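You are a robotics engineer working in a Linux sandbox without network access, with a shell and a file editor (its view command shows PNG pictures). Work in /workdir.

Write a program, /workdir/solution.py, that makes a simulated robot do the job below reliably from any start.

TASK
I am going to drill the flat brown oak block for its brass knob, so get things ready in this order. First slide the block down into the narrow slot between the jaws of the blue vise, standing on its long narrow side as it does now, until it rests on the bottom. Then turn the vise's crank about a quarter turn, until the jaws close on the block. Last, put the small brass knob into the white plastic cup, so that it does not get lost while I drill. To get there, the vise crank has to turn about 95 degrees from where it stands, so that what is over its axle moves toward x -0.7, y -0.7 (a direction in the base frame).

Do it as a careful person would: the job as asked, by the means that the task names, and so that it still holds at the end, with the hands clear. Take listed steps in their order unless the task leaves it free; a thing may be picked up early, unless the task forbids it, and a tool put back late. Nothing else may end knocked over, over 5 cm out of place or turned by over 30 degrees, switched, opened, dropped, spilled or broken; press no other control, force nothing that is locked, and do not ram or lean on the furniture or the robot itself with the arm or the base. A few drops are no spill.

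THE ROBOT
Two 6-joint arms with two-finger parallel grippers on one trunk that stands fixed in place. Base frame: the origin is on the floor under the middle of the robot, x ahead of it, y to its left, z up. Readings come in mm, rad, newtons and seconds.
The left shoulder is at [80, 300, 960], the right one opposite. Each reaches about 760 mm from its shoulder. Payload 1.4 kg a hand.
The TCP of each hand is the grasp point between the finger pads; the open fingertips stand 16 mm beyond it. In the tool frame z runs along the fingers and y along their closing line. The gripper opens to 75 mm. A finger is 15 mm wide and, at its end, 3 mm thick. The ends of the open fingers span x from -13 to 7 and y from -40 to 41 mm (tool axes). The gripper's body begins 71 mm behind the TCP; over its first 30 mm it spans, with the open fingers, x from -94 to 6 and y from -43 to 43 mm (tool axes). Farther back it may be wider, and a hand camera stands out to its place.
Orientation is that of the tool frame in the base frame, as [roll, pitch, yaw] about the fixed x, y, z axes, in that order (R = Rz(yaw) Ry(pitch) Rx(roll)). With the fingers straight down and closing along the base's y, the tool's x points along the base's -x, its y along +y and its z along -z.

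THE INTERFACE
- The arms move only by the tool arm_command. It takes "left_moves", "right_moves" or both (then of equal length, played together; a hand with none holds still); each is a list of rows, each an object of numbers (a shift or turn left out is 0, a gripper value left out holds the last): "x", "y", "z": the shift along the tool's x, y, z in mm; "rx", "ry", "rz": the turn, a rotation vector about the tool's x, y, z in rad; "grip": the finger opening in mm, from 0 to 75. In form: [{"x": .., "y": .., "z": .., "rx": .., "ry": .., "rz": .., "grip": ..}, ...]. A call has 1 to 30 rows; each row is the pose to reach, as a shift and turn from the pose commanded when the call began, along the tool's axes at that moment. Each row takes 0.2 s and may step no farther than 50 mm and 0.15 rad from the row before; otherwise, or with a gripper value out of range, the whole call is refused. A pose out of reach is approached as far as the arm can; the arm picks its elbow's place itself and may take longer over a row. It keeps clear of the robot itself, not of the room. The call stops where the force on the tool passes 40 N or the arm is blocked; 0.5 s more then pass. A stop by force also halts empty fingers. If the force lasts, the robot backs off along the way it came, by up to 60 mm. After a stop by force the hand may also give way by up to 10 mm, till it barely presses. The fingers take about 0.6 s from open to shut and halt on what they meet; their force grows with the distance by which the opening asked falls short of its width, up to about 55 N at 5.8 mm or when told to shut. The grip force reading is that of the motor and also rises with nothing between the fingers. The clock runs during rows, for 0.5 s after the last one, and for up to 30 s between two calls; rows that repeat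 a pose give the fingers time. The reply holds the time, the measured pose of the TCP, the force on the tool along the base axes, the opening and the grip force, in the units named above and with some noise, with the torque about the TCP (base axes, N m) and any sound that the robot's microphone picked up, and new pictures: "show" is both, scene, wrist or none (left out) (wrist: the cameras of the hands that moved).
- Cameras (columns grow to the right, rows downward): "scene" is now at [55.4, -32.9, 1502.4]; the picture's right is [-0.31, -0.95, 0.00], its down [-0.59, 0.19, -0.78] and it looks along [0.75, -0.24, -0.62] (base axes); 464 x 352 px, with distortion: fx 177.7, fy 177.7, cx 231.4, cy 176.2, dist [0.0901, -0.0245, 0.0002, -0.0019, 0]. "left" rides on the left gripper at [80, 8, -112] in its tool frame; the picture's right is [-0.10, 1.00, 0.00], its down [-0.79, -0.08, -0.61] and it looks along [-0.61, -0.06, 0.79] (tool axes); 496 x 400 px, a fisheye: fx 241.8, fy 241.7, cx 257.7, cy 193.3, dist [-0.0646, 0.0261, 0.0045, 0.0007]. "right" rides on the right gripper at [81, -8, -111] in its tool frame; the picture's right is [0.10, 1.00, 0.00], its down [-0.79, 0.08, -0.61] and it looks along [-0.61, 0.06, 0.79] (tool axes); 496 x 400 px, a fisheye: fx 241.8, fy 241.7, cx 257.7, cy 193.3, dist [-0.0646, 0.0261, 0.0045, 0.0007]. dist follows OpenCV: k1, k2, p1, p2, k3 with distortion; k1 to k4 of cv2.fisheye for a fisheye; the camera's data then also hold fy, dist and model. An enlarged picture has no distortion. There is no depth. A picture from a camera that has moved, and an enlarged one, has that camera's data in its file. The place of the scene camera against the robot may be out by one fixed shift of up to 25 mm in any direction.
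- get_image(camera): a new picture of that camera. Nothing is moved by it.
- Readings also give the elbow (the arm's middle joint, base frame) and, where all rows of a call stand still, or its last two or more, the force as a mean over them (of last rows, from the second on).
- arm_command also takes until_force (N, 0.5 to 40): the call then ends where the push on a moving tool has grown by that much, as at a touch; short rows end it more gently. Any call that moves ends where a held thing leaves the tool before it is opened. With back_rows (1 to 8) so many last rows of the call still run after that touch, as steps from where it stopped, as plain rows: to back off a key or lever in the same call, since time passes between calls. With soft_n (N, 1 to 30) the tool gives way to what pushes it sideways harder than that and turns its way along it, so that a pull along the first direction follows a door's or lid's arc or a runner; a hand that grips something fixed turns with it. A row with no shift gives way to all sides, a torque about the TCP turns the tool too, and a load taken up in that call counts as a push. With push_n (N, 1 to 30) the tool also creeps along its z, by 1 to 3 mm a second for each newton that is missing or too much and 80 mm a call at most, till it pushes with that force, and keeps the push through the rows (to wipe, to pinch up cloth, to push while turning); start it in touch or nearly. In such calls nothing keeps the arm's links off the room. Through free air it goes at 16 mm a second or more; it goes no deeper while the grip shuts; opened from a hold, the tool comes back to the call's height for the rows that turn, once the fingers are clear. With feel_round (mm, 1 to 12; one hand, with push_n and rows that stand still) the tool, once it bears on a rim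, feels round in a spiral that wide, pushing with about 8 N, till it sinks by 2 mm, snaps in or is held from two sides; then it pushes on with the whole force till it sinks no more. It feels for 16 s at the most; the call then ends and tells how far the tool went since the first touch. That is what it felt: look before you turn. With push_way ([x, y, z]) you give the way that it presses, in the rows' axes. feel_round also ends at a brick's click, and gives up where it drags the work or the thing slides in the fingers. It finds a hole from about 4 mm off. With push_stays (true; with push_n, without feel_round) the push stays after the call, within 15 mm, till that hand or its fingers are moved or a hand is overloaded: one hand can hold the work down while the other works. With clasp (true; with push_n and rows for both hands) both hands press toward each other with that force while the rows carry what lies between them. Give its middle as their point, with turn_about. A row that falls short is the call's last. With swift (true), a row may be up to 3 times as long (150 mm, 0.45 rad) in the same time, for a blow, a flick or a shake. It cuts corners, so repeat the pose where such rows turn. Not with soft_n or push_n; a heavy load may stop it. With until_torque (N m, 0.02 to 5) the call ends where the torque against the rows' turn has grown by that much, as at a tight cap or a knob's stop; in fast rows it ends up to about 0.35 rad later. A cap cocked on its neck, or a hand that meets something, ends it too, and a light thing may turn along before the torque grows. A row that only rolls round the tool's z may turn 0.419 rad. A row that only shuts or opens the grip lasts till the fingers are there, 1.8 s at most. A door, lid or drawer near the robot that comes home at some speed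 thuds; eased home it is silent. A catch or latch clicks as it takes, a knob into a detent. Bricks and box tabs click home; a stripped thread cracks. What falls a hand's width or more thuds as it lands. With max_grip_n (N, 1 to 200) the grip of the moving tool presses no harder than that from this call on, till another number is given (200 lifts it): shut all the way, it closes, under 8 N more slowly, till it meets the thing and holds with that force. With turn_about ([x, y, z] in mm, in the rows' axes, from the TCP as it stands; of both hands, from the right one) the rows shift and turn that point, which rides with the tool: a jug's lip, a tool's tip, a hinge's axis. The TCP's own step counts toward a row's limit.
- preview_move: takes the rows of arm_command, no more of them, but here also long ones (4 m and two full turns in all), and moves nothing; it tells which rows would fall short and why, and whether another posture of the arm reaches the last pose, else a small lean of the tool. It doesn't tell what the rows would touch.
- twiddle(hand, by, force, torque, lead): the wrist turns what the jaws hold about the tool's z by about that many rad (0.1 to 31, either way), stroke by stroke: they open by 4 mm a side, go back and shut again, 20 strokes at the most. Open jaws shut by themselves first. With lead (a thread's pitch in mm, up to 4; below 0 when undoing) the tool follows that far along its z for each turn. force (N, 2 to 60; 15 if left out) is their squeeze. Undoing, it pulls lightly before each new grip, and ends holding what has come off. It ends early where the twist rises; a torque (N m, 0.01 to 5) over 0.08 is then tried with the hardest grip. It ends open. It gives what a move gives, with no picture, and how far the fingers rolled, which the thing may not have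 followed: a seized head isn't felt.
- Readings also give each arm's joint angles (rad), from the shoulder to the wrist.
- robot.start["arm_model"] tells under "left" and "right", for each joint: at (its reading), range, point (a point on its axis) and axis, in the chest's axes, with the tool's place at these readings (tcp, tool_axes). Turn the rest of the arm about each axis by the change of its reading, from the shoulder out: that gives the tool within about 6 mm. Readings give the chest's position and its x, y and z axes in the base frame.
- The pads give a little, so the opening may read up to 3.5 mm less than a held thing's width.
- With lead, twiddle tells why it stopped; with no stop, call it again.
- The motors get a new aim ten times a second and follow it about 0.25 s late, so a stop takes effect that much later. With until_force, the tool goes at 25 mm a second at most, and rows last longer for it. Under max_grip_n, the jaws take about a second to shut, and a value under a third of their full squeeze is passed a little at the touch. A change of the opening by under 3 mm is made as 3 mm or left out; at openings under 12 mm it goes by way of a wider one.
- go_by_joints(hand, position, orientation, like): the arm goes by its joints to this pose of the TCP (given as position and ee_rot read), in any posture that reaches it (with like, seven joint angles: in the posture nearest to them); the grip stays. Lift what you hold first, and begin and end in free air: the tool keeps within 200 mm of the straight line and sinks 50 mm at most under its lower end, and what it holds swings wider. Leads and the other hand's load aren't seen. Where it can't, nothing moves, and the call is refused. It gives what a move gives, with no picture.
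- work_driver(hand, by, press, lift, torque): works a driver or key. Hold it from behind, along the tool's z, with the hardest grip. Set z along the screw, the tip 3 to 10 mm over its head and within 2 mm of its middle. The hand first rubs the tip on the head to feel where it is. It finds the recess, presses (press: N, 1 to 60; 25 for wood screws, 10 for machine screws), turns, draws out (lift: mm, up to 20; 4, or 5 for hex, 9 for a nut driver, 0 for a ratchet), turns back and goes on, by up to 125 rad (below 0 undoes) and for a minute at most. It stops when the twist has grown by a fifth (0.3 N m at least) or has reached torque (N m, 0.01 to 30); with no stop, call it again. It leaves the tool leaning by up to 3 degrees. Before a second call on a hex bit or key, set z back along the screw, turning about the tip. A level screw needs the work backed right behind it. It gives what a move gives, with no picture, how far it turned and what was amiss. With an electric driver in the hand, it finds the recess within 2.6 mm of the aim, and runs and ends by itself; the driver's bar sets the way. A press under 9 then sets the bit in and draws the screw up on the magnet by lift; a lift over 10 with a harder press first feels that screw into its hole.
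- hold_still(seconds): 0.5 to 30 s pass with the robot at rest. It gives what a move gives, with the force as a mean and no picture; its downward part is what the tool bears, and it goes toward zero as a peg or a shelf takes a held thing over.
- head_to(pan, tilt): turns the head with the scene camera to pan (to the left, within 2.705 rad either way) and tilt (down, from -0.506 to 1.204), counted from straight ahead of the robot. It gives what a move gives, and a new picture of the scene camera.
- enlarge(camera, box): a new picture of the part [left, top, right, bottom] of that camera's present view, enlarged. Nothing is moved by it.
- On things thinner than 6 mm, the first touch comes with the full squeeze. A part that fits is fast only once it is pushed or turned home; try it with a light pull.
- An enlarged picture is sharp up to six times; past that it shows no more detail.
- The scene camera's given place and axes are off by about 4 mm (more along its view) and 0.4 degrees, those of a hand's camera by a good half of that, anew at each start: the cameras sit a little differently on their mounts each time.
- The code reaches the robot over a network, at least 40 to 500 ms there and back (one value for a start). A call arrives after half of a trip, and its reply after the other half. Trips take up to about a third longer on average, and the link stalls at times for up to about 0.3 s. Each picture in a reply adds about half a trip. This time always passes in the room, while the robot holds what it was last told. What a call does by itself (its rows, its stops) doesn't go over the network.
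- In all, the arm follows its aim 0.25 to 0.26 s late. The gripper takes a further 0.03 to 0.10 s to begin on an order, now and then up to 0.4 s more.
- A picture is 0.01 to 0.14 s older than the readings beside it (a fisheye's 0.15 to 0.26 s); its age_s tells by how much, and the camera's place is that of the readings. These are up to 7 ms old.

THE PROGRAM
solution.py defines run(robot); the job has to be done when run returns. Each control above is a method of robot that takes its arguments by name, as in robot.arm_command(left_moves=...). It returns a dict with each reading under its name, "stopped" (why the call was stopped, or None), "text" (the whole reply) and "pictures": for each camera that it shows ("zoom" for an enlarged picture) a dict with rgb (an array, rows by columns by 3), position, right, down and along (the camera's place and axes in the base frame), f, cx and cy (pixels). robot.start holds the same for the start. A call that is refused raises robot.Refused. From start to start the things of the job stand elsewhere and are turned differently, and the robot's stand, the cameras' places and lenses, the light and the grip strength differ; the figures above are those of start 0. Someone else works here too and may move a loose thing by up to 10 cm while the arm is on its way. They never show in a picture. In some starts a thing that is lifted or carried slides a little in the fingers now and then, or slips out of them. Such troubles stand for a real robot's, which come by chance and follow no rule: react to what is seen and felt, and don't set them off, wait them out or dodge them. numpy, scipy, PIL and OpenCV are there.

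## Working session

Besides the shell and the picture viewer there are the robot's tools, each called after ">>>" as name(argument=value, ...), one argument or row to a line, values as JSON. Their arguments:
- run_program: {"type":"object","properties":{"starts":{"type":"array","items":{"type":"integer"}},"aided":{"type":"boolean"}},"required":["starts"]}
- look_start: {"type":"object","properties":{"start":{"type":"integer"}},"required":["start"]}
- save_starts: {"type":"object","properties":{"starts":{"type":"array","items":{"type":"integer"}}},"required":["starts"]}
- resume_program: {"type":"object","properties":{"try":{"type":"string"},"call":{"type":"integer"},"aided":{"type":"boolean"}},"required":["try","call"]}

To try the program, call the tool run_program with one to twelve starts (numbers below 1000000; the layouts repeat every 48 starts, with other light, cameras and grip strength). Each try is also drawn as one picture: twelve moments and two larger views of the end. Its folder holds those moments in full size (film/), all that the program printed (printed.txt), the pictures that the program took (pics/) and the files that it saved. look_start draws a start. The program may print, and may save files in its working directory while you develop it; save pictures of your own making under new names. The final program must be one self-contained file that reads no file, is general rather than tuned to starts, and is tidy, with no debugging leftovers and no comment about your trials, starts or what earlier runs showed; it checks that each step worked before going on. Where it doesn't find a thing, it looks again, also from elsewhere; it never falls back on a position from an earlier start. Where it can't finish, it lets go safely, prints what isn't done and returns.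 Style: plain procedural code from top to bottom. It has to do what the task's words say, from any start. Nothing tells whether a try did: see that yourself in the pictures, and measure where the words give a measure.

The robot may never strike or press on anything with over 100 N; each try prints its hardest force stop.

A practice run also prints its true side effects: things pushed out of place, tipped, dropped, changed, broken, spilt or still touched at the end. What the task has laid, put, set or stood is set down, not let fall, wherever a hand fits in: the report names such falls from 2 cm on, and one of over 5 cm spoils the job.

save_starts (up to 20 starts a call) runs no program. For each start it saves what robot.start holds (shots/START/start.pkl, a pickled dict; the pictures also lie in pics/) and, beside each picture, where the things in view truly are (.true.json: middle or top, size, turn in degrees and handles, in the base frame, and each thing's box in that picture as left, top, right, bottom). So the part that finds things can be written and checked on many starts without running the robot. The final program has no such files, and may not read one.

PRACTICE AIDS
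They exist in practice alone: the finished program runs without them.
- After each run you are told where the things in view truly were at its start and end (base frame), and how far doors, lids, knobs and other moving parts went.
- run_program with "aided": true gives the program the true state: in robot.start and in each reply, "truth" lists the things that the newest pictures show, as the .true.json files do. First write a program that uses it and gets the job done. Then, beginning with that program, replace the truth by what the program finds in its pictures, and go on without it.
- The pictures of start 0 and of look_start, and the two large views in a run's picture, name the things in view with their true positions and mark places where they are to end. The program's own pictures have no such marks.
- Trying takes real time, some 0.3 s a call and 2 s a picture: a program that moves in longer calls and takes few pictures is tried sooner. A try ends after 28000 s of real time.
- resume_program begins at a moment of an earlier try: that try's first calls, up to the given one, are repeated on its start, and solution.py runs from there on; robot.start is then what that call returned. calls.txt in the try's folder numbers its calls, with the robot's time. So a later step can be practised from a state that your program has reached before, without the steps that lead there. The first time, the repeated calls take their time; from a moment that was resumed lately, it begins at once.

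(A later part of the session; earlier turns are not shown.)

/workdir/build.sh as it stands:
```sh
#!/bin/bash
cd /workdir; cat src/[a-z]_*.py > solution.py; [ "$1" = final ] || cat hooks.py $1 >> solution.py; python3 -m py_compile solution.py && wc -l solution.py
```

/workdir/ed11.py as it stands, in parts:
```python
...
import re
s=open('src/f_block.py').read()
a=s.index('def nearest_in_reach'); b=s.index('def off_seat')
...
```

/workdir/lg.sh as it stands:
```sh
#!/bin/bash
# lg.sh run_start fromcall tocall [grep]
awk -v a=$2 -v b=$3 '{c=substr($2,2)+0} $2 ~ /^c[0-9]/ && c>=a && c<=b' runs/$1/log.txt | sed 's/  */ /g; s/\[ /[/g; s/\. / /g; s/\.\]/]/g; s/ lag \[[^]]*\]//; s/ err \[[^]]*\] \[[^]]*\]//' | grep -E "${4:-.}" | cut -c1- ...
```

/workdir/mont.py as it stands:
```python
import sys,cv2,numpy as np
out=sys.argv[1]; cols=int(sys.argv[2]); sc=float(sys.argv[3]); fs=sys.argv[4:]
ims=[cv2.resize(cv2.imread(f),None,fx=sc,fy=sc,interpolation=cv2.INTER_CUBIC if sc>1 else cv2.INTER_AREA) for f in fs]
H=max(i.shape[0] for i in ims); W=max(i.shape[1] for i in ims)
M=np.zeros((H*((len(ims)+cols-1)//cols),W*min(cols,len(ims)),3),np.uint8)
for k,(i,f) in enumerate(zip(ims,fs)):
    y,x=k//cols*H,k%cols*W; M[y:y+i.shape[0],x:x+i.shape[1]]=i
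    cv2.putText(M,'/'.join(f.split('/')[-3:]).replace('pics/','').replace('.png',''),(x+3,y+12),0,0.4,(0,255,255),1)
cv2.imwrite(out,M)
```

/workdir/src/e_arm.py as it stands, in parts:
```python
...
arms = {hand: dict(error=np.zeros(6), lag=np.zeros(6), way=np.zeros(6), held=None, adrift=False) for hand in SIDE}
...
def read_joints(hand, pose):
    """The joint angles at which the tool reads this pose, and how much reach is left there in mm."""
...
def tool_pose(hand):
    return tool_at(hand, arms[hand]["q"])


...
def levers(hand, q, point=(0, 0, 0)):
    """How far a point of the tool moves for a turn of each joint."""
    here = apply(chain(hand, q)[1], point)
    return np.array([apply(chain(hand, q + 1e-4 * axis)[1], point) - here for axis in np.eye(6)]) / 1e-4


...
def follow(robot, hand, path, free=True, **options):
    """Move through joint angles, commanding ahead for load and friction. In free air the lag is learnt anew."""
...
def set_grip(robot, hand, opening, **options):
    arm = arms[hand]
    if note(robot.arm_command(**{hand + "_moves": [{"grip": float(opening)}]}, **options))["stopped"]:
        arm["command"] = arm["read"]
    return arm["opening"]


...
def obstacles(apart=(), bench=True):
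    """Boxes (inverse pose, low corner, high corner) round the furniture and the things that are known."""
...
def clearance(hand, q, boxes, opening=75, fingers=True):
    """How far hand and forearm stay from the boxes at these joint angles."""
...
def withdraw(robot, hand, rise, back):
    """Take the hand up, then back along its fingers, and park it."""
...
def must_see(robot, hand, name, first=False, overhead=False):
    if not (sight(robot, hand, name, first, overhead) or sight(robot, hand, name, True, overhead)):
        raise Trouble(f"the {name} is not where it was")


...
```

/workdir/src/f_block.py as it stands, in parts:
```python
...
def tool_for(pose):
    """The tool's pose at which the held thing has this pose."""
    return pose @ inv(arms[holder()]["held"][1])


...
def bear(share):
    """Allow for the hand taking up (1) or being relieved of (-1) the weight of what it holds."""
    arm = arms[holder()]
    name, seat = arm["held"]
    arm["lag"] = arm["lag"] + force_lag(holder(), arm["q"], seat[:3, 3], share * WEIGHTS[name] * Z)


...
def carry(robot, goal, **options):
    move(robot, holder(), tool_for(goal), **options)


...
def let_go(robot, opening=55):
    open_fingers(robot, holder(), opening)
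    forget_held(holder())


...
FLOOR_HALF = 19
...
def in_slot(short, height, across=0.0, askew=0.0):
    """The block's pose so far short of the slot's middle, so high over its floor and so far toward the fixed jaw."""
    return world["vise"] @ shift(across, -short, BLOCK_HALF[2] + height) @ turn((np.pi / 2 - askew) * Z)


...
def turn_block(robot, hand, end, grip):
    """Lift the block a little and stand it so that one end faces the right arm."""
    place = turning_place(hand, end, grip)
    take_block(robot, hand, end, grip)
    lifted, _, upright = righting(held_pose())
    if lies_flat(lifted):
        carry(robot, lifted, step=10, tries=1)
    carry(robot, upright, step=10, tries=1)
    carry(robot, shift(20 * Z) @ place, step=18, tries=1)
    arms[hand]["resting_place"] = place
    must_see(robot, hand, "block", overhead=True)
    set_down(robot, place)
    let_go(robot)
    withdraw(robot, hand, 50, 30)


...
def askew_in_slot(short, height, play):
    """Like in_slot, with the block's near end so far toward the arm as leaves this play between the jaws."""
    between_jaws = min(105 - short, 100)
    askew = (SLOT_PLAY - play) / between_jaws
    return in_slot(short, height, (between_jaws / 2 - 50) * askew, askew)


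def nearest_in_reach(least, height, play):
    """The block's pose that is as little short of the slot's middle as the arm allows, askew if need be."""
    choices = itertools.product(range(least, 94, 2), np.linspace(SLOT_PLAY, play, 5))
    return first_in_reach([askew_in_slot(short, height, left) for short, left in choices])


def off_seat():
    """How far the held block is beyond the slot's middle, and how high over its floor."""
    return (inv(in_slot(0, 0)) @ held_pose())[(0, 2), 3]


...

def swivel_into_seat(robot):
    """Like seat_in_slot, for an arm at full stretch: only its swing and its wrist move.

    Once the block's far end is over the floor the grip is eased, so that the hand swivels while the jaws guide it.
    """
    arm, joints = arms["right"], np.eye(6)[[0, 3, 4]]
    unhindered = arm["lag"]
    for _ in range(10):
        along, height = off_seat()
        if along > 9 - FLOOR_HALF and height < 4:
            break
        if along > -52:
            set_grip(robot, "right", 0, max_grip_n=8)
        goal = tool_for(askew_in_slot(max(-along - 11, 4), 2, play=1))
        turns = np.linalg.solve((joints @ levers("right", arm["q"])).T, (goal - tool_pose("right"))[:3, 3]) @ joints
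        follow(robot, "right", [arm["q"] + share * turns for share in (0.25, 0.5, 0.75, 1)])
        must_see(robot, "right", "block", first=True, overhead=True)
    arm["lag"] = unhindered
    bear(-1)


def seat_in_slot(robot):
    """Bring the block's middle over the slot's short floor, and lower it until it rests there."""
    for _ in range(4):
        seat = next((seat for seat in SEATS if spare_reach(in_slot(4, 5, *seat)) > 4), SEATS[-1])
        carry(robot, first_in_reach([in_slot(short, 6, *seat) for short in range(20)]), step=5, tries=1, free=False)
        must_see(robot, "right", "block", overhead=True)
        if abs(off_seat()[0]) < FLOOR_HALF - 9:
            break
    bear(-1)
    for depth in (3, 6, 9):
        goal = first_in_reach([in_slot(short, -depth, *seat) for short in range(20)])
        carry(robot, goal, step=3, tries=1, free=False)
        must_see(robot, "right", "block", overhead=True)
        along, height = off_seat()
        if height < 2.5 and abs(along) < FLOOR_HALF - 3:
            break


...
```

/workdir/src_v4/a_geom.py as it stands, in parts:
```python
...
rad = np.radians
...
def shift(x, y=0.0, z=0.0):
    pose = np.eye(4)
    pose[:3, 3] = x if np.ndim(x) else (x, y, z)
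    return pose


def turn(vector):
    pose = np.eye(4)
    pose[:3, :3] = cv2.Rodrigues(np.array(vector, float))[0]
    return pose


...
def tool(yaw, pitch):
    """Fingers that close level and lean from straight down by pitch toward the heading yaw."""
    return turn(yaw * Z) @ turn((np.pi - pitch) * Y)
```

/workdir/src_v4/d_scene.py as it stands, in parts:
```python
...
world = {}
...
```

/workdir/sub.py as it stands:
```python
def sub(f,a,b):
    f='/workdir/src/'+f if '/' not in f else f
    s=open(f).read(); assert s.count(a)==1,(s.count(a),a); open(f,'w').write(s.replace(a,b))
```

View /workdir/m.png

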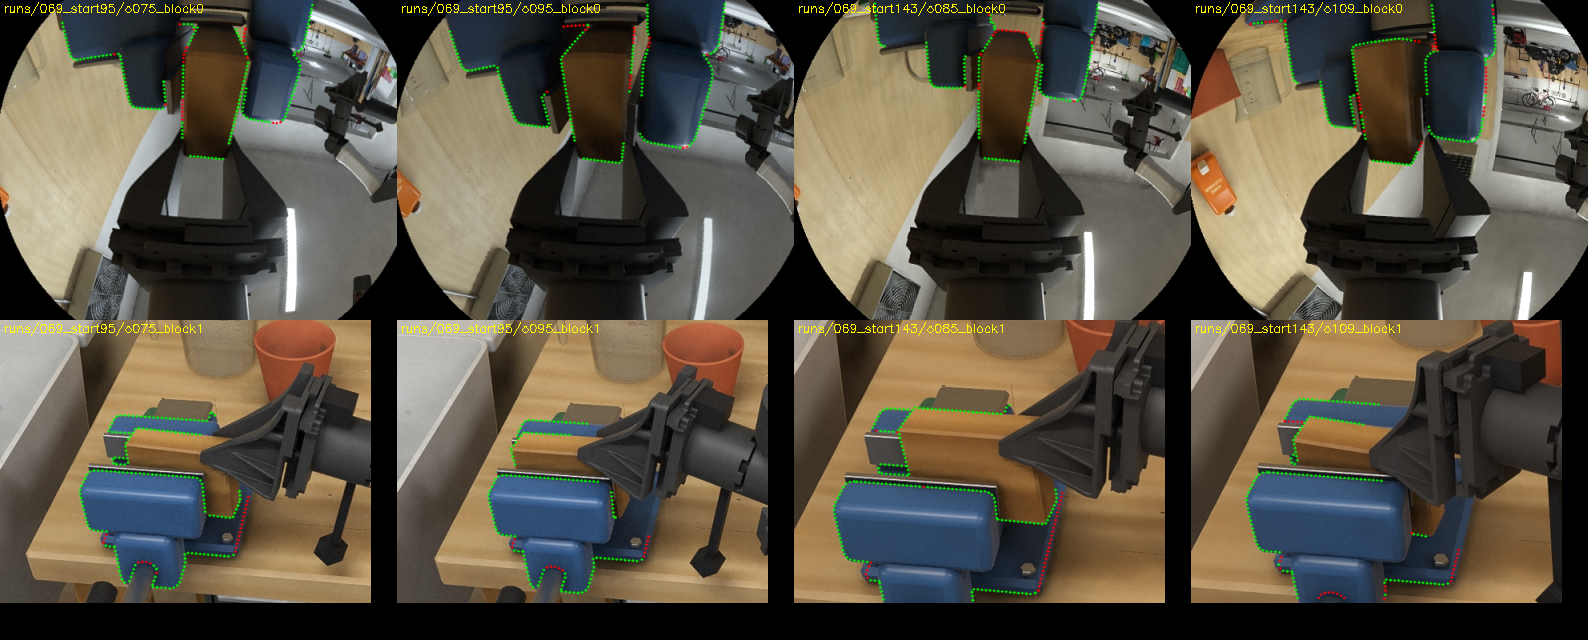

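```bash
cd /workdir; cat > t33.py <<'EOF'
from lib import *
world['vise']=shift(620,226,958)
for back in (44,52):
  for p in (84,90,96,100,104,108,112,116,120):
    g=shift(-back,0,31.5)@tool(0,rad(p)); pose=askew_in_slot(11,1,0)@g
    q,s=read_joints('right',pose); print(back,p,'spare %.1f'%s,(q*1000).round(),'clear %.1f'%clearance('right',q,obstacles(),opening=30,fingers=False))
# left arm search
best=[]
for end in (0,np.pi):
  for p in rad(np.arange(0,125,5)):
    for back in (-44,-20,0,20,44):
      for a in rad((-7,0,7)):
        for flip in (0,np.pi):
          for short in (-11,11):
            pose=in_slot(short,1,0,a)@turn(end*Z)@shift(-back,0,31.5)@tool(0,p)@turn(flip*Z)
            for h in ('left','right'): best.append((read_joints(h,pose)[1],h,end,np.degrees(p),back,np.degrees(a),flip,short))
for h in ('left','right'): print(sorted([b for b in best if b[1]==h])[-3:])
EOF
python3 t33.py
```

```text
44 84 spare -27.6 [ 529. 1307.  240.  194.  664. -135.] clear 51.3
44 90 spare -16.3 [ 522. 1359.  240.  -28.  650.   -0.] clear 41.6
44 96 spare -9.6 [ 517. 1415.  240. -257.  652.  138.] clear 31.5
44 100 spare -7.9 [ 515. 1453.  240. -409.  663.  228.] clear 24.7
44 104 spare -8.3 [ 514. 1491.  240. -555.  681.  313.] clear 18.0
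44 108 spare -10.5 [ 515. 1527.  240. -693.  705.  392.] clear 11.9
44 112 spare -14.4 [ 516. 1561.  240. -823.  735.  463.] clear 6.4
44 116 spare -19.5 [ 519. 1593.  240. -943.  771.  526.] clear 1.8
44 120 spare -25.7 [  522.  1623.   240. -1054.   810.   582.] clear -1.9
52 84 spare -23.0 [ 519. 1305.  240.  199.  654. -138.] clear 52.2
52 90 spare -11.6 [ 511. 1357.  240.  -26.  639.   -0.] clear 42.5
52 96 spare -4.9 [ 507. 1414.  240. -259.  642.  141.] clear 32.3
52 100 spare -3.2 [ 505. 1453.  240. -412.  653.  233.] clear 25.2
52 104 spare -3.7 [ 504. 1491.  240. -560.  671.  319.] clear 18.4
52 108 spare -6.0 [ 504. 1527.  240. -699.  696.  399.] clear 12.1
52 112 spare -9.9 [ 506. 1562.  240. -830.  727.  472.] clear 6.4
52 116 spare -15.1 [ 508. 1594.  240. -951.  762.  536.] clear 1.7
52 120 spare -21.3 [  512.  1624.   240. -1062.   802.   592.] clear -2.1
[(np.float64(-6.217681695225451), 'left', 3.141592653589793, np.float64(80.0), -44, np.float64(-7.0), 3.141592653589793, 11), (np.float64(-4.675513632349004), 'left', 3.141592653589793, np.float64(95.0), -44, np.float64(-7.0), 0, 11), (np.float64(-1.3816099246344038), 'left', 3.141592653589793, np.float64(85.0), -44, np.float64(-7.0), 0, 11)]
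[(np.float64(-11.636302276105994), 'right', 0, np.float64(95.0), 44, np.float64(7.0), 0, 11), (np.float64(-10.065250354743512), 'right', 0, np.float64(105.00000000000001), 44, np.float64(7.0), 0, 11), (np.float64(-9.223209376574232), 'right', 0, np.float64(100.0), 44, np.float64(7.0), 0, 11)]
```

```bash
cd /workdir; sed -n 93,100p runs/069_start95/calls.txt | cut -c1-200; cat > solution.py <<'EOF'
def run(robot):
    for k in range(2):
        r=robot.enlarge(camera='scene',box=[150,110,310,230]); robot.get_image(camera='right')
        t=r['truth']; t=t.get('things',t) if isinstance(t,dict) else t
        print([(x['centre'],x['yaw'],x.get('tilt')) for x in t if x['name']=='oak block'],r['right_position'] if 'right_position' in r else '')
        robot.hold_still(seconds=1)
EOF
```

```text
93 93.2 s arm_command
94 93.4 s get_image
95 93.6 s enlarge
96 95.0 s arm_command
97 97.2 s arm_command
98 103.8 s arm_command
99 104.0 s enlarge
100 104.3 s enlarge
```

>>> resume_program(
  try="069_start95",
  call=96,
  aided=true,
)

```text
start 95: the program ran to its end; ended at 99 s after 6 calls; force stops 0; side effects: oak block is still touched; picture: runs/070_start95/film.png
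truly, at the start (base frame, mm): oak block middle [628.0, -39.0, 917.0], turned -89.0 degrees; vise jaws top [614.0, 220.0, 958.0], turned -90.0 degrees; vise crank middle [463.0, 220.0, 960.0], turned to 0.0 degrees (shut 0.0, open 360.0); cabinet knob middle [628.0, -341.0, 893.0], turned 175.0 degrees; oil measuring cup middle [782.0, -114.0, 930.0], turned 56.0 degrees; vise jaw middle [569.0, 220.0, 968.0], slid to 0.0 (shut 0.0, open 42.0); drive sprocket middle [730.0, -374.0, 886.0], turned 90.0 degrees; sponge middle [784.0, 271.0, 896.0]; drive sprocket middle [730.0, -514.0, 886.0], turned 90.0 degrees
truly, at the end (base frame, mm): oak block middle [613.0, 212.0, 995.0], turned -96.0 degrees; vise jaws top [614.0, 220.0, 958.0], turned -90.0 degrees; vise crank middle [463.0, 220.0, 960.0], turned to 0.0 degrees (shut 0.0, open 360.0); cabinet knob middle [628.0, -341.0, 893.0], turned 175.0 degrees; oil measuring cup middle [782.0, -114.0, 930.0], turned 56.0 degrees; vise jaw middle [569.0, 220.0, 968.0], slid to -0.0 (shut 0.0, open 42.0); sponge middle [784.0, 271.0, 896.0]; flower pot middle [920.0, 120.0, 925.0], turned 90.0 degrees; measuring jug middle [1000.0, 250.0, 952.0], turned 90.0 degrees
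truly, parts that move: vise crank turns from 0 (shut) to 360 (open) degrees: 0 at the start, 0 to 0 on the way, 0 at the end; vise jaw slides from 0 (shut) to 42 (open) mm: 0 at the start, 0 to 0 on the way, -0 at the end; rag cabinet top drawer slides from 0 (shut) to 392 (open) mm: -0 at the start, -0 to -0 on the way, -0 at the end
[([613.0, 212.0, 995.0], -96.0, 0)] 
[([613.0, 212.0, 995.0], -96.0, 0)]
```

```bash
cd /workdir; ls runs/070_start95/pics; python3 mont.py m.png 2 1 $(ls runs/070_start95/pics/*.png | tail -2)
```

```text
113_zoom.json
113_zoom.png
114_right.json
114_right.png
117_zoom.json
117_zoom.png
118_right.json
118_right.png
```

View /workdir/m.png

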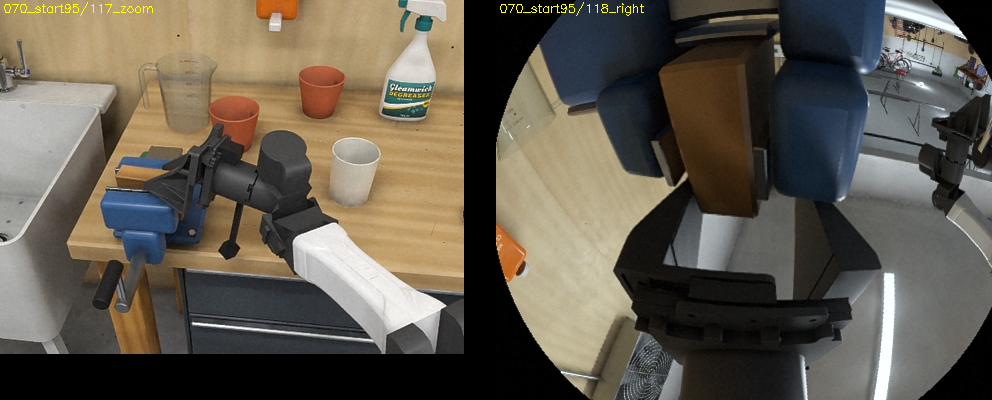

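```bash
cd /workdir; cat > ed12.py <<'EOF'
from sub import sub
s=open('src/f_block.py').read()
a=s.index('def swivel_into_seat'); b=s.index('def seat_in_slot')
s=s[:a]+'''def swivel_into_seat(robot):
    """Like seat_in_slot, where the arm is too short for it.

    The block's far end is stood on the floor and the grip is eased. Then only the arm's swing and its wrist move:
    the hand swivels on the block and slides it on, while the jaws guide it.
    """
    arm, joints = arms["right"], np.eye(6)[[0, 3, 4]]
    bear(-1)
    unhindered = arm["lag"]
    carry(robot, nearest_in_reach(0, 0, play=3), step=4, within=4, tries=3)
    set_grip(robot, "right", 0, max_grip_n=8)
    for _ in range(8):
        must_see(robot, "right", "block", first=True, overhead=True)
        short = -off_seat()[0]
        if short < FLOOR_HALF - 7:
            break
        miss = tool_for(askew_in_slot(max(short - 14, 4), 2, play=1)) - tool_pose("right")
        turns = np.linalg.solve((joints @ levers("right", arm["q"])).T, miss[:3, 3]) @ joints
        follow(robot, "right", [arm["q"] + share * turns for share in (0.25, 0.5, 0.75, 1)])
    arm["lag"] = unhindered
    follow(robot, "right", [arm["q"]], free=False)
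    must_see(robot, "right", "block", overhead=True)


'''+s[b:]
open('src/f_block.py','w').write(s)
sub('f_block.py','''    let_go(robot)
    withdraw(robot, "right", 20, 70)''','''    let_go(robot, 75)
    withdraw(robot, "right", 20, 70)''')
EOF
python3 ed12.py; ./build.sh
```

```text
1706 solution.py
```

>>> run_program(
  starts=[47,95,143,191,239,287],
  aided=true,
)

```text
start 47: the program ran to its end; ended at 257 s after 205 calls; force stops 0; side effects: none; picture: runs/071_start47/film.png
truly, at the start (base frame, mm): oak block middle [628.0, -39.0, 917.0], turned -89.0 degrees; vise jaws top [614.0, 220.0, 958.0], turned -90.0 degrees; vise crank middle [463.0, 220.0, 960.0], turned to 0.0 degrees (shut 0.0, open 360.0); cabinet knob middle [628.0, -341.0, 893.0], turned 175.0 degrees; oil measuring cup middle [782.0, -114.0, 930.0], turned 56.0 degrees; vise jaw middle [569.0, 220.0, 968.0], slid to 0.0 (shut 0.0, open 42.0); drive sprocket middle [730.0, -374.0, 886.0], turned 90.0 degrees; sponge middle [784.0, 271.0, 896.0]; drive sprocket middle [730.0, -514.0, 886.0], turned 90.0 degrees
truly, at the end (base frame, mm): oak block middle [614.0, 211.0, 995.0], turned -96.0 degrees; vise crank middle [465.0, 190.0, 926.0], turned to 98.4 degrees (shut 0.0, open 360.0); cabinet knob middle [773.0, -96.0, 897.0], turned 151.0 degrees; oil measuring cup middle [777.0, -105.0, 930.0], turned 54.0 degrees
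truly, parts that move: vise crank turns from 0 (shut) to 360 (open) degrees: 0 at the start, 0 to 98.4 on the way, 98.4 at the end; vise jaw slides from 0 (shut) to 42 (open) mm: 0 at the start, 0 to 1.2 on the way, 1.2 at the end; rag cabinet top drawer slides from 0 (shut) to 392 (open) mm: -0 at the start, -0 to -0 on the way, -0 at the end; washer heat dial turns from 0 (shut) to 80 (open) degrees: -0 at the start, -0 to -0 on the way, -0 at the end; spray bottle trigger turns from 0 (shut) to 20 (open) degrees: -0 at the start, -0 to -0 on the way, -0 at the end; rag cabinet second drawer slides from 0 (shut) to 392 (open) mm: 0 at the start, 0 to 0 on the way, 0 at the end
Trouble: the knob is not where it was
208.3 c165 SLIP knob 6.4 s after grip [ 102.2 -350.7   80.5] | true [ 122. -442.  -64.]
Trouble: the knob has slipped out of the fingers
Done.
t 255 calls 205 208.3 c165 STOP row 17 (right hand): the held thing left the tool; the comm

start 95: the program ran to its end; ended at 231 s after 185 calls; force stops 0; side effects: none; picture: runs/071_start95/film.png
truly, at the start (base frame, mm): oak block middle [628.0, -39.0, 917.0], turned -89.0 degrees; vise jaws top [614.0, 220.0, 958.0], turned -90.0 degrees; vise crank middle [463.0, 220.0, 960.0], turned to 0.0 degrees (shut 0.0, open 360.0); cabinet knob middle [628.0, -341.0, 893.0], turned 175.0 degrees; oil measuring cup middle [782.0, -114.0, 930.0], turned 56.0 degrees; vise jaw middle [569.0, 220.0, 968.0], slid to 0.0 (shut 0.0, open 42.0); drive sprocket middle [730.0, -374.0, 886.0], turned 90.0 degrees; sponge middle [784.0, 271.0, 896.0]; drive sprocket middle [730.0, -514.0, 886.0], turned 90.0 degrees
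truly, at the end (base frame, mm): oak block middle [612.0, 210.0, 995.0], turned -93.0 degrees; vise crank middle [465.0, 190.0, 926.0], turned to 97.9 degrees (shut 0.0, open 360.0); cabinet knob middle [795.0, -110.0, 897.0], turned -175.0 degrees; oil measuring cup middle [786.0, -113.0, 930.0], turned 56.0 degrees
truly, parts that move: vise crank turns from 0 (shut) to 360 (open) degrees: 0 at the start, 0 to 98 on the way, 97.9 at the end; vise jaw slides from 0 (shut) to 42 (open) mm: 0 at the start, 0 to 1.3 on the way, 1.3 at the end; rag cabinet top drawer slides from 0 (shut) to 392 (open) mm: -0 at the start, -0 to -0 on the way, -0 at the end; spray bottle trigger turns from 0 (shut) to 20 (open) degrees: -0 at the start, -0 to -0 on the way, -0 at the end
 58.3 c53 SLIP block 2.2 s after grip [  33.6 -258.9   27.6] yaw -45.4 tilt 3.1 | true [  25. -264.  -41.] yaw -47 tilt 0
Trouble: the block has slipped out of the fingers
Done.
t 230 calls 185  58.3 c53 STOP row 5 (right hand): the held thing left the tool; the comman

start 143: the program ran to its end; ended at 193 s after 159 calls; force stops 0; side effects: none; picture: runs/071_start143/film.png
truly, at the start (base frame, mm): oak block middle [628.0, -39.0, 917.0], turned -89.0 degrees; vise jaws top [614.0, 220.0, 958.0], turned -90.0 degrees; vise crank middle [463.0, 220.0, 960.0], turned to 0.0 degrees (shut 0.0, open 360.0); cabinet knob middle [628.0, -341.0, 893.0], turned 175.0 degrees; oil measuring cup middle [782.0, -114.0, 930.0], turned 56.0 degrees; vise jaw middle [569.0, 220.0, 968.0], slid to 0.0 (shut 0.0, open 42.0); drive sprocket middle [730.0, -374.0, 886.0], turned 90.0 degrees; sponge middle [784.0, 271.0, 896.0]; drive sprocket middle [730.0, -514.0, 886.0],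 turned 90.0 degrees
truly, at the end (base frame, mm): oak block middle [614.0, 210.0, 995.0], turned -96.0 degrees; vise crank middle [465.0, 190.0, 926.0], turned to 97.5 degrees (shut 0.0, open 360.0); cabinet knob middle [802.0, -108.0, 897.0], turned -169.0 degrees; oil measuring cup middle [786.0, -113.0, 930.0], turned 56.0 degrees
truly, parts that move: vise crank turns from 0 (shut) to 360 (open) degrees: 0 at the start, 0 to 97.5 on the way, 97.5 at the end; vise jaw slides from 0 (shut) to 42 (open) mm: 0 at the start, 0 to 1.2 on the way, 1.2 at the end; rag cabinet top drawer slides from 0 (shut) to 392 (open) mm: -0 at the start, -0 to -0 on the way, -0 at the end; spray bottle trigger turns from 0 (shut) to 20 (open) degrees: -0 at the start, -0 to -0 on the way, -0 at the end
Done.
t 192 calls 159

start 191: the program ran to its end; ended at 238 s after 192 calls; force stops 0; side effects: none; picture: runs/071_start191/film.png
truly, at the start (base frame, mm): oak block middle [628.0, -39.0, 917.0], turned -89.0 degrees; vise jaws top [614.0, 220.0, 958.0], turned -90.0 degrees; vise crank middle [463.0, 220.0, 960.0], turned to 0.0 degrees (shut 0.0, open 360.0); cabinet knob middle [628.0, -341.0, 893.0], turned 175.0 degrees; oil measuring cup middle [782.0, -114.0, 930.0], turned 56.0 degrees; vise jaw middle [569.0, 220.0, 968.0], slid to 0.0 (shut 0.0, open 42.0); drive sprocket middle [730.0, -374.0, 886.0], turned 90.0 degrees; sponge middle [784.0, 271.0, 896.0]; drive sprocket middle [730.0, -514.0, 886.0], turned 90.0 degrees
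truly, at the end (base frame, mm): oak block middle [614.0, 214.0, 995.0], turned -96.0 degrees; vise crank middle [465.0, 191.0, 925.0], turned to 100.1 degrees (shut 0.0, open 360.0); cabinet knob middle [799.0, -112.0, 897.0], turned -158.0 degrees; oil measuring cup middle [788.0, -113.0, 930.0], turned 56.0 degrees
truly, parts that move: vise crank turns from 0 (shut) to 360 (open) degrees: 0 at the start, -0.3 to 100.5 on the way, 100.1 at the end; vise jaw slides from 0 (shut) to 42 (open) mm: 0 at the start, 0 to 1.4 on the way, 1.4 at the end; rag cabinet top drawer slides from 0 (shut) to 392 (open) mm: -0 at the start, -0 to -0 on the way, -0 at the end; rag cabinet second drawer slides from 0 (shut) to 392 (open) mm: 0 at the start, 0 to 0 on the way, 0 at the end; spray bottle trigger turns from 0 (shut) to 20 (open) degrees: -0 at the start, -0 to -0 on the way, -0 at the end
Trouble: the knob is not where it was
Done.
t 237 calls 192

start 239: the program ran to its end; ended at 215 s after 185 calls; force stops 0; side effects: none; picture: runs/071_start239/film.png
truly, at the start (base frame, mm): oak block middle [628.0, -39.0, 917.0], turned -89.0 degrees; vise jaws top [614.0, 220.0, 958.0], turned -90.0 degrees; vise crank middle [463.0, 220.0, 960.0], turned to 0.0 degrees (shut 0.0, open 360.0); cabinet knob middle [628.0, -341.0, 893.0], turned 175.0 degrees; oil measuring cup middle [782.0, -114.0, 930.0], turned 56.0 degrees; vise jaw middle [569.0, 220.0, 968.0], slid to 0.0 (shut 0.0, open 42.0); drive sprocket middle [730.0, -374.0, 886.0], turned 90.0 degrees; sponge middle [784.0, 271.0, 896.0]; drive sprocket middle [730.0, -514.0, 886.0], turned 90.0 degrees
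truly, at the end (base frame, mm): oak block middle [614.0, 212.0, 995.0], turned -96.0 degrees; vise crank middle [465.0, 190.0, 926.0], turned to 97.3 degrees (shut 0.0, open 360.0); cabinet knob middle [809.0, -108.0, 898.0], turned 26.0 degrees; oil measuring cup middle [792.0, -111.0, 930.0], turned 56.0 degrees
truly, parts that move: vise crank turns from 0 (shut) to 360 (open) degrees: 0 at the start, 0 to 97.5 on the way, 97.3 at the end; vise jaw slides from 0 (shut) to 42 (open) mm: 0 at the start, 0 to 1.2 on the way, 1.2 at the end; rag cabinet top drawer slides from 0 (shut) to 392 (open) mm: -0 at the start, -0 to -0 on the way, -0 at the end; spray bottle trigger turns from 0 (shut) to 20 (open) degrees: -0 at the start, -0 to -0 on the way, -0 at the end; rag cabinet second drawer slides from 0 (shut) to 392 (open) mm: 0 at the start, 0 to 0 on the way, 0 at the end
Trouble: the knob is not where it was
Done.
t 212 calls 185

start 287: the program ran to its end; ended at 226 s after 162 calls; force stops 0; side effects: none; picture: runs/071_start287/film.png
truly, at the start (base frame, mm): oak block middle [628.0, -39.0, 917.0], turned -89.0 degrees; vise jaws top [614.0, 220.0, 958.0], turned -90.0 degrees; vise crank middle [463.0, 220.0, 960.0], turned to 0.0 degrees (shut 0.0, open 360.0); cabinet knob middle [628.0, -341.0, 893.0], turned 175.0 degrees; oil measuring cup middle [782.0, -114.0, 930.0], turned 56.0 degrees; vise jaw middle [569.0, 220.0, 968.0], slid to 0.0 (shut 0.0, open 42.0); drive sprocket middle [730.0, -374.0, 886.0], turned 90.0 degrees; sponge middle [784.0, 271.0, 896.0]; drive sprocket middle [730.0, -514.0, 886.0], turned 90.0 degrees
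truly, at the end (base frame, mm): oak block middle [614.0, 208.0, 995.0], turned -96.0 degrees; vise crank middle [465.0, 191.0, 925.0], turned to 99.4 degrees (shut 0.0, open 360.0); cabinet knob middle [803.0, -110.0, 897.0], turned -173.0 degrees; oil measuring cup middle [788.0, -113.0, 930.0], turned 57.0 degrees
truly, parts that move: vise crank turns from 0 (shut) to 360 (open) degrees: 0 at the start, -0.3 to 99.4 on the way, 99.4 at the end; vise jaw slides from 0 (shut) to 42 (open) mm: 0 at the start, 0 to 1.3 on the way, 1.3 at the end; rag cabinet top drawer slides from 0 (shut) to 392 (open) mm: -0 at the start, -0 to -0 on the way, -0 at the end; spray bottle trigger turns from 0 (shut) to 20 (open) degrees: -0 at the start, -0 to -0 on the way, -0 at the end
Done.
t 224 calls 162
```

```bash
cd /workdir; for s in 47 95 143 191 239 287; do echo == $s; ./lg.sh 071_start$s 0 400 | sed -n '/SWIVEL spare/,/inslot/p' | grep -E "sight|inslot|SWIVEL s" | sed 's/sight block sup [0-9. ]* d \[[^]]*\]//' | cut -c1-130; done; for s in 071_start191 071_start239 069_start4; do ./lg.sh $s 0 400 "knob|cup" | grep -B3 -A3 NOSIGHT | cut -c1-150; done
```

```text
== 47
 77.9 c76 SWIVEL spare -9.0
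 81.4 c80  S1 [-1.2 -29.8 37.3] yaw -6.0 tilt 1.1 | true [-1 -30 38] yaw -8 tilt 0 op 29.9
 83.7 c83  S2 [-0.8 -17.9 36.7] yaw -7.4 tilt 0.3 | true [-1 -18 38] yaw -8 tilt 0 op 30.4
 85.9 c86  S4 [0.3 -9.1 36.4] yaw -7.3 tilt 1.4 | true [0 -9 38] yaw -7 tilt 0 op 32.4
 87.7 c89  S1 [-0.1 -9.1 36.5] yaw -7.0 tilt 1.0 | true [0 -9 38] yaw -7 tilt 0 op 32.2
 99.9 c94 inslot True 0.99 [1.9 -7.8 34.6] yaw -6.3 tilt 0.0 | true [0 -9 37] yaw -7 tilt 0
== 95
 98.6 c90 SWIVEL spare -5.7
102.7 c94  S1 [-1.1 -24.4 37.9] yaw -5.1 tilt 1.0 | true [-1 -24 38] yaw -7 tilt 1 op 29.7
104.8 c97  S1 [-1.4 -19 38.3] yaw -6.3 tilt 1.0 | true [-1 -19 39] yaw -8 tilt 2 op 30.1
107.5 c100  S5 [-0.1 -8.2 38.8] yaw -6.2 tilt 3.9 | true [0 -8 40] yaw -7 tilt 3 op 31.8
109.0 c103  S1 [-0.3 -8.4 38.9] yaw -5.9 tilt 3.6 | true [0 -8 40] yaw -7 tilt 4 op 31.8
121.5 c108 inslot True 0.98 [-1.3 -9.5 36.2] yaw -2.6 tilt 0.0 | true [-2 -10 37] yaw -3 tilt 0
== 143
 67.4 c67 SWIVEL spare -8.3
 71.0 c71  S1 [-0.3 -28.9 37.4] yaw -4.7 tilt 1.8 | true [0 -29 38] yaw -7 tilt 1 op 30.0
 73.0 c74  S2 [-1.1 -19.3 38.4] yaw -5.9 tilt 1.5 | true [-1 -19 39] yaw -8 tilt 2 op 30.0
 75.6 c77  S5 [0 -9.5 38.3] yaw -6.7 tilt 3.2 | true [0 -9 39] yaw -7 tilt 3 op 31.4
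 77.0 c80  S0 [-0.2 -9.5 38.6] yaw -6.7 tilt 3.1 | true [0 -9 39] yaw -7 tilt 3 op 31.5
 88.9 c85 inslot True 0.98 [0.3 -9.5 36.1] yaw -6.3 tilt 0.0 | true [0 -10 37] yaw -7 tilt 0
== 191
 85.9 c85 SWIVEL spare -6.7
 89.6 c89  S1 [-1.2 -26.3 38.2] yaw -5.8 tilt 0.4 | true [-1 -26 39] yaw -8 tilt 2 op 29.9
 91.8 c92  S2 [-0.6 -16.2 37 ] yaw -6.9 tilt 0.1 | true [-1 -16 38] yaw -8 tilt 0 op 30.4
 94.3 c95  S4 [0.3 -5.7 37.2] yaw -6.8 tilt 1.7 | true [0 -6 38] yaw -7 tilt 1 op 31.8
 95.9 c98  S0 [0.1 -5.6 37.3] yaw -6.5 tilt 1.5 | true [0 -6 38] yaw -7 tilt 1 op 31.7
107.0 c102 inslot True 0.99 [0.9 -5.6 35.8] yaw -6.7 tilt 0.0 | true [0 -6 37] yaw -7 tilt 0
== 239
 73.0 c76 SWIVEL spare -8.5
 76.8 c80  S3 [-0.2 -28.5 36.9] yaw -6.8 tilt 0.7 | true [0 -29 37] yaw -8 tilt 1 op 30.0
 78.8 c83  S2 [-0.7 -18.5 37 ] yaw -7.7 tilt 0.3 | true [-1 -18 37] yaw -8 tilt 0 op 30.0
 80.8 c86  S3 [0.5 -7.9 36.8] yaw -7.5 tilt 1.1 | true [0 -8 38] yaw -7 tilt 0 op 31.5
 82.2 c89  S0 [0.3 -7.9 37 ] yaw -7.1 tilt 0.9 | true [0 -8 38] yaw -7 tilt 0 op 31.5
 94.3 c94 inslot True 0.98 [-0 -7.8 36.9] yaw -6.6 tilt 0.0 | true [0 -8 37] yaw -7 tilt 0
== 287
 87.1 c73 SWIVEL spare -11.6
 91.3 c77  S1 [-2 -33 38] yaw -6.8 tilt 2.3 | true [-2 -33 39] yaw -7 tilt 2 op 29.8
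 94.0 c80  S1 [-1.3 -22.8 36.9] yaw -7.9 tilt 0.1 | true [-1 -23 38] yaw -8 tilt 0 op 30.0
 96.7 c83  S4 [0.5 -11.6 36.9] yaw -7.9 tilt 1.9 | true [0 -11 38] yaw -7 tilt 1 op 31.5
 98.7 c86  S1 [0.3 -11.6 36.9] yaw -7.7 tilt 1.4 | true [0 -11 38] yaw -7 tilt 1 op 31.5
110.0 c90 inslot True 0.99 [1.5 -10.9 35.4] yaw -6.9 tilt 0.0 | true [0 -11 37] yaw -7 tilt 0
178.6 c144 find cup True [171.2 -332 -29.5] | true [168 -334 -28]
178.6 c146 find knob True [16.2 -558.1 -64 ] | true [14 -561 -65]
187.0 c149 sight knob sup 0.98 0.32 d [-16.5 12.6 5 ] S27 [16.9 -558.8 -64.1] | true [14 -561 -65] op 55.5
189.7 c152 NOSIGHT knob sup 0.00 0.00 d [0 0 0] S0 [16.9 -558.8 -64.1] | true [35 -480 -65] op 55.5
189.7 c153 NOSIGHT knob sup 0.94 0.00 d [-23.4 -66 4.6] S85 [16.9 -558.8 -64.1] | true [35 -480 -65] op 55.5
189.7 c153 TROUBLE in take_knob the knob is not where it was
197.7 c158 find cup True [171.2 -332 -29.5] | true [168 -334 -28]
197.7 c160 find knob True [37 -477.5 -63.8] | true [35 -480 -65]
158.8 c132 find cup True [169.5 -334 -27.8] | true [168 -334 -28]
158.8 c134 find knob True [14.4 -561 -62.9] | true [14 -561 -65]
166.3 c137 sight knob sup 0.97 0.33 d [-16.9 4.7 1.6] S23 [15.2 -561.4 -63 ] | true [14 -561 -65] op 57.0
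168.0 c139 NOSIGHT knob sup 0.56 0.00 d [-10 -16.1 -6.5] S44 [15.2 -561.4 -63 ] | true [88 -495 -65] op 57.0
168.0 c140 NOSIGHT knob sup 0.47 0.00 d [-20 -35.4 -11.5] S63 [15.2 -561.4 -63 ] | true [88 -495 -65] op 57.0
168.0 c140 TROUBLE in take_knob the knob is not where it was
175.6 c145 find cup True [169.1 -333.9 -27.5] | true [168 -334 -28]
175.6 c147 find knob True [89.5 -495.5 -63.8] | true [88 -495 -65]
163.2 c127 find cup True [100.1 -345.3 -28.8] | true [98 -346 -28]
163.2 c129 find knob True [114.9 -458.9 -63.6] | true [114 -460 -65]
170.6 c132 sight knob sup 0.98 0.66 d [-5.7 2.6 7.7] S14 [115.7 -459.5 -63.7] | true [114 -460 -65] op 54.6
172.2 c134 NOSIGHT knob sup 0.25 0.73 d [4.9 15.3 2.4] S25 [115.7 -459.5 -63.7] | true [57 -487 -64] op 54.6
172.2 c135 NOSIGHT knob sup 0.97 0.40 d [40.2 20 -3.8] S63 [115.7 -459.5 -63.7] | true [50 -490 -65] op 54.6
172.2 c135 TROUBLE in take_knob the knob is not where it was
180.9 c140 find cup True [100.2 -345.3 -28.7] | true [98 -346 -28]
180.9 c142 find knob True [52.2 -489.5 -64.4] | true [50 -490 -65]
```

```bash
cd /workdir; cat src/h_knob.py; ./lg.sh 071_start239 150 400 | cut -c1-190
```

```text
# ---------------------------------------------------------------- the knob

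PINCH = np.array([-1.5, 0, 10.5])
KNOB_OPENING, CUP_OPENING = 56, 42


def knob_poses():
    """The tool's poses, from the knob, on the way to a pinch of its thick part: as steep as the arm can reach."""
    knob = world["knob"]
    pinch = apply(knob, (0, 0, -4))
    plans = []
    for askew, pitch in itertools.product(rad((0, 15, -15, 30, -30, 45, -45)), rad((25, 32, 39, 46, 52))):
        grip = shift(pinch) @ tool(from_shoulder(knob) + askew, pitch) @ shift(-PINCH)
        poses = [shift(rise * Z) @ grip @ shift(0, 0, -back) for rise, back in ((70, 40), (25, 15), (5, 0), (-7, 0))]
        room = min(leeway("right", poses, obstacles(["knob"]), fingers=False),
                   leeway("right", poses, obstacles(["knob"], bench=False), opening=KNOB_OPENING))
        oblique = abs(knob[:3, 2] @ grip[:3, 1] * (knob[:3, 2] @ np.cross(Z, grip[:3, 1])))
        plans.append((min(room, 22) - 10 * abs(askew) - 5 * pitch - 25 * oblique, [inv(knob) @ pose for pose in poses]))
    rating, poses = best_of(plans)
    if rating < -20:
        raise Trouble("the knob can't be gripped where it is")
    return poses


def take_knob(robot):
    """Go down round the knob until the fingertips rest on the bench, and lift it."""
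    *approach, grip = knob_poses()
    close_in(robot, "right", "knob", approach, KNOB_OPENING)
    move(robot, "right", world["knob"] @ grip, step=4, tries=1, free=False)
    must_see(robot, "right", "knob")
    grasp(robot, "right", "knob", 10, 38)
    move(robot, "right", shift(20 * Z) @ tool_pose("right") @ shift(0, 0, -15), step=8, tries=1)


def room_in_cup(pose):
    """How far the hand stays from the cup's wall, for a pose from the cup's middle."""
    balls = hand_balls("right", CUP_OPENING)
    x, y, z = apply(pose, balls[:, :3]).T
    wall = np.clip(z, -50, 50)
    return (np.hypot(np.hypot(x, y) - 39 - 0.06 * wall, z - wall) - balls[:, 3]).min()


def cup_entry():
    """The tool's poses, from the cup, over the rim and as deep inside as the hand fits."""
    cup, boxes = world["cup"], obstacles(["cup"])
    entries = []
    for pitch, ahead in itertools.product(rad(np.arange(20, 91, 5)), (0, 5, 10)):
        over = shift(0, 0, 50 + 32) @ turn(from_shoulder(cup) * Z) @ shift(ahead) @ tool(0, pitch) @ shift(-PINCH)
        if room_in_cup(over) > 8:
            poses = (shift(0, 0, -depth) @ over for depth in range(0, 100, 4))
            inside = list(itertools.takewhile(lambda pose: room_in_cup(pose) > 7, poses))[-1]
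            room = leeway("right", [cup @ over, cup @ inside], boxes)
            if room > 5:
                entries.append((2 * min(room, 15) - inside[2, 3] - 0.3 * ahead, (over, inside)))
    if not entries:
        raise Trouble("the cup is out of reach")
    return best_of(entries)[1]


def lower_into_cup(robot):
    over, inside = cup_entry()
    start, goal = tool_pose("right"), world["cup"] @ over
    before = shift(-70 * turn(from_shoulder(goal) * Z)[:3, 0] + 15 * Z) @ goal
    if leeway("right", [between(start, before, share) for share in (0.2, 0.4, 0.6, 0.8)], obstacles(), opening=35) < 20:
        travel(robot, "right", joints_for("right", before)[0])
    move(robot, "right", before, step=18)
    must_see(robot, "right", "cup", first=True)
    over, inside = cup_entry()
    move(robot, "right", world["cup"] @ over, step=15, within=2)
    must_see(robot, "right", "cup")
    move(robot, "right", world["cup"] @ between(over, inside, 0.6), step=8, within=2)
    move(robot, "right", world["cup"] @ inside, step=6, tries=1)
    if norm((held_pose() - world["cup"])[:2, 3]) > 22:
        raise Trouble("the knob is not over the cup's opening")
    bear(-1)
    let_go(robot, CUP_OPENING)
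    move(robot, "right", shift(15 * Z) @ world["cup"] @ over, step=10, tries=1)
    move(robot, "right", before, tries=1)
    park(robot, "right")


def knob_is_in_cup(robot):
    """Whether the knob was last known within the cup's rim, and is not to be seen on the bench."""
    last = world.pop("knob", None)
    find_on_bench(robot, "cup")
    if last is None or norm((last - world["cup"])[:2, 3]) > 35 or search_bench(robot, "knob"):
        return False
    world["knob"] = last
    return True


def knob_into_cup(robot):
    """One go at the knob, unless it is in the cup already. Returns whether it is in."""
    if knob_is_in_cup(robot):
        return True
    if not arms["right"]["held"]:
        find_on_bench(robot, "knob")
        take_knob(robot)
    lower_into_cup(robot)
    return knob_is_in_cup(robot)
182.1 c150 sight knob sup 0.96 0.64 d [-15.6 -9.3 3.9] S16 [89.7 -494.9 -63.8] | true [88 -495 -65] op 57.0
184.6 c152 move [70 -495 -26] miss [0.7 -0.4 -3.6] 0.3 F [12 0 1]
184.6 c153 sight knob sup 0.95 0.00 d [-0.2 -0.9 -2.5] S3 [89.9 -494.4 -63.5] | true [88 -495 -65] op 57.0
187.6 c156 move [81 -495 -56] miss [1.2 0.9 0.6] 0.2 F [3 0 1]
187.6 c157 sight knob sup 0.84 0.00 d [-2.5 -0.7 1 ] S4 [91.2 -494 -63.6] | true [88 -495 -65] op 57.0
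189.5 c159 move [83 -494 -56] miss [-0.1 0 -0 ] 0.3 F [-10 -1 -2]
189.5 c160 sight knob sup 0.82 0.00 d [0.2 0.3 -0.5] S1 [91.2 -494.1 -63.5] | true [88 -495 -65] op 57.0
191.1 c161 move [83 -494 -68] miss [1.3 -0.1 6.4] 0.7 F [14 0 2]
191.1 c162 sight knob sup 0.86 0.00 d [-0.5 -0.1 -1.3] S1 [91.5 -494 -63.3] | true [88 -495 -65] op 56.6
192.9 c163 grip 0 -> 31.2
194.5 c164 move [74 -495 -34] miss [1.1 -0.1 -5.9] 0.3 F [2 -1 -2]
197.9 c166 move [91 -354 69] miss [0.3 -1.4 1 ] 0.2 F [1 1 1]
197.9 c167 sight cup sup 0.99 0.59 d [8.6 -0.8 1 ] S12 [168.8 -334.4 -27.8] | true [168 -334 -28] KNOB [104.2 -358.4 73.4] | true [100 -359 71]
200.7 c169 move [158 -337 54] miss [0.4 1 -0.7] 0.3 F [-12 -3 -2]
200.7 c170 sight cup sup 0.95 0.00 d [0.2 -2.4 0.5] S4 [168.6 -333.1 -27.9] | true [168 -334 -28] KNOB [163.7 -338 58.5] | true [160 -340 56]
201.9 c171 move [158 -336 42] miss [0.3 -1.6 -0.1] 0.7 F [3 1 2]
202.9 c172 move [158 -336 34] miss [0.5 0.1 2.5] 0.2 F [1 -0 1]
203.9 c173 grip 42 -> 41.8
203.9 c173 released
205.3 c174 move [158 -336 69] miss [0.4 1.1 -15.3] 1.3 F [7 2 -1]
206.5 c175 move [91 -354 69] miss [-0.3 -1.6 -0.2] 0.3 F [11 3 -1]
212.1 c176 travel right 24 room 51 51 347
212.1 c178 find cup True [178.9 -331.4 -27.6] | true [178 -331 -28]
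212.1 c184 find knob False -
212.1 c185 inslot True 0.99 [0.9 -7.7 36.6] yaw -5.4 tilt 0.0 | true [0 -8 37] yaw -6 tilt 0
212.1 c185 end
```

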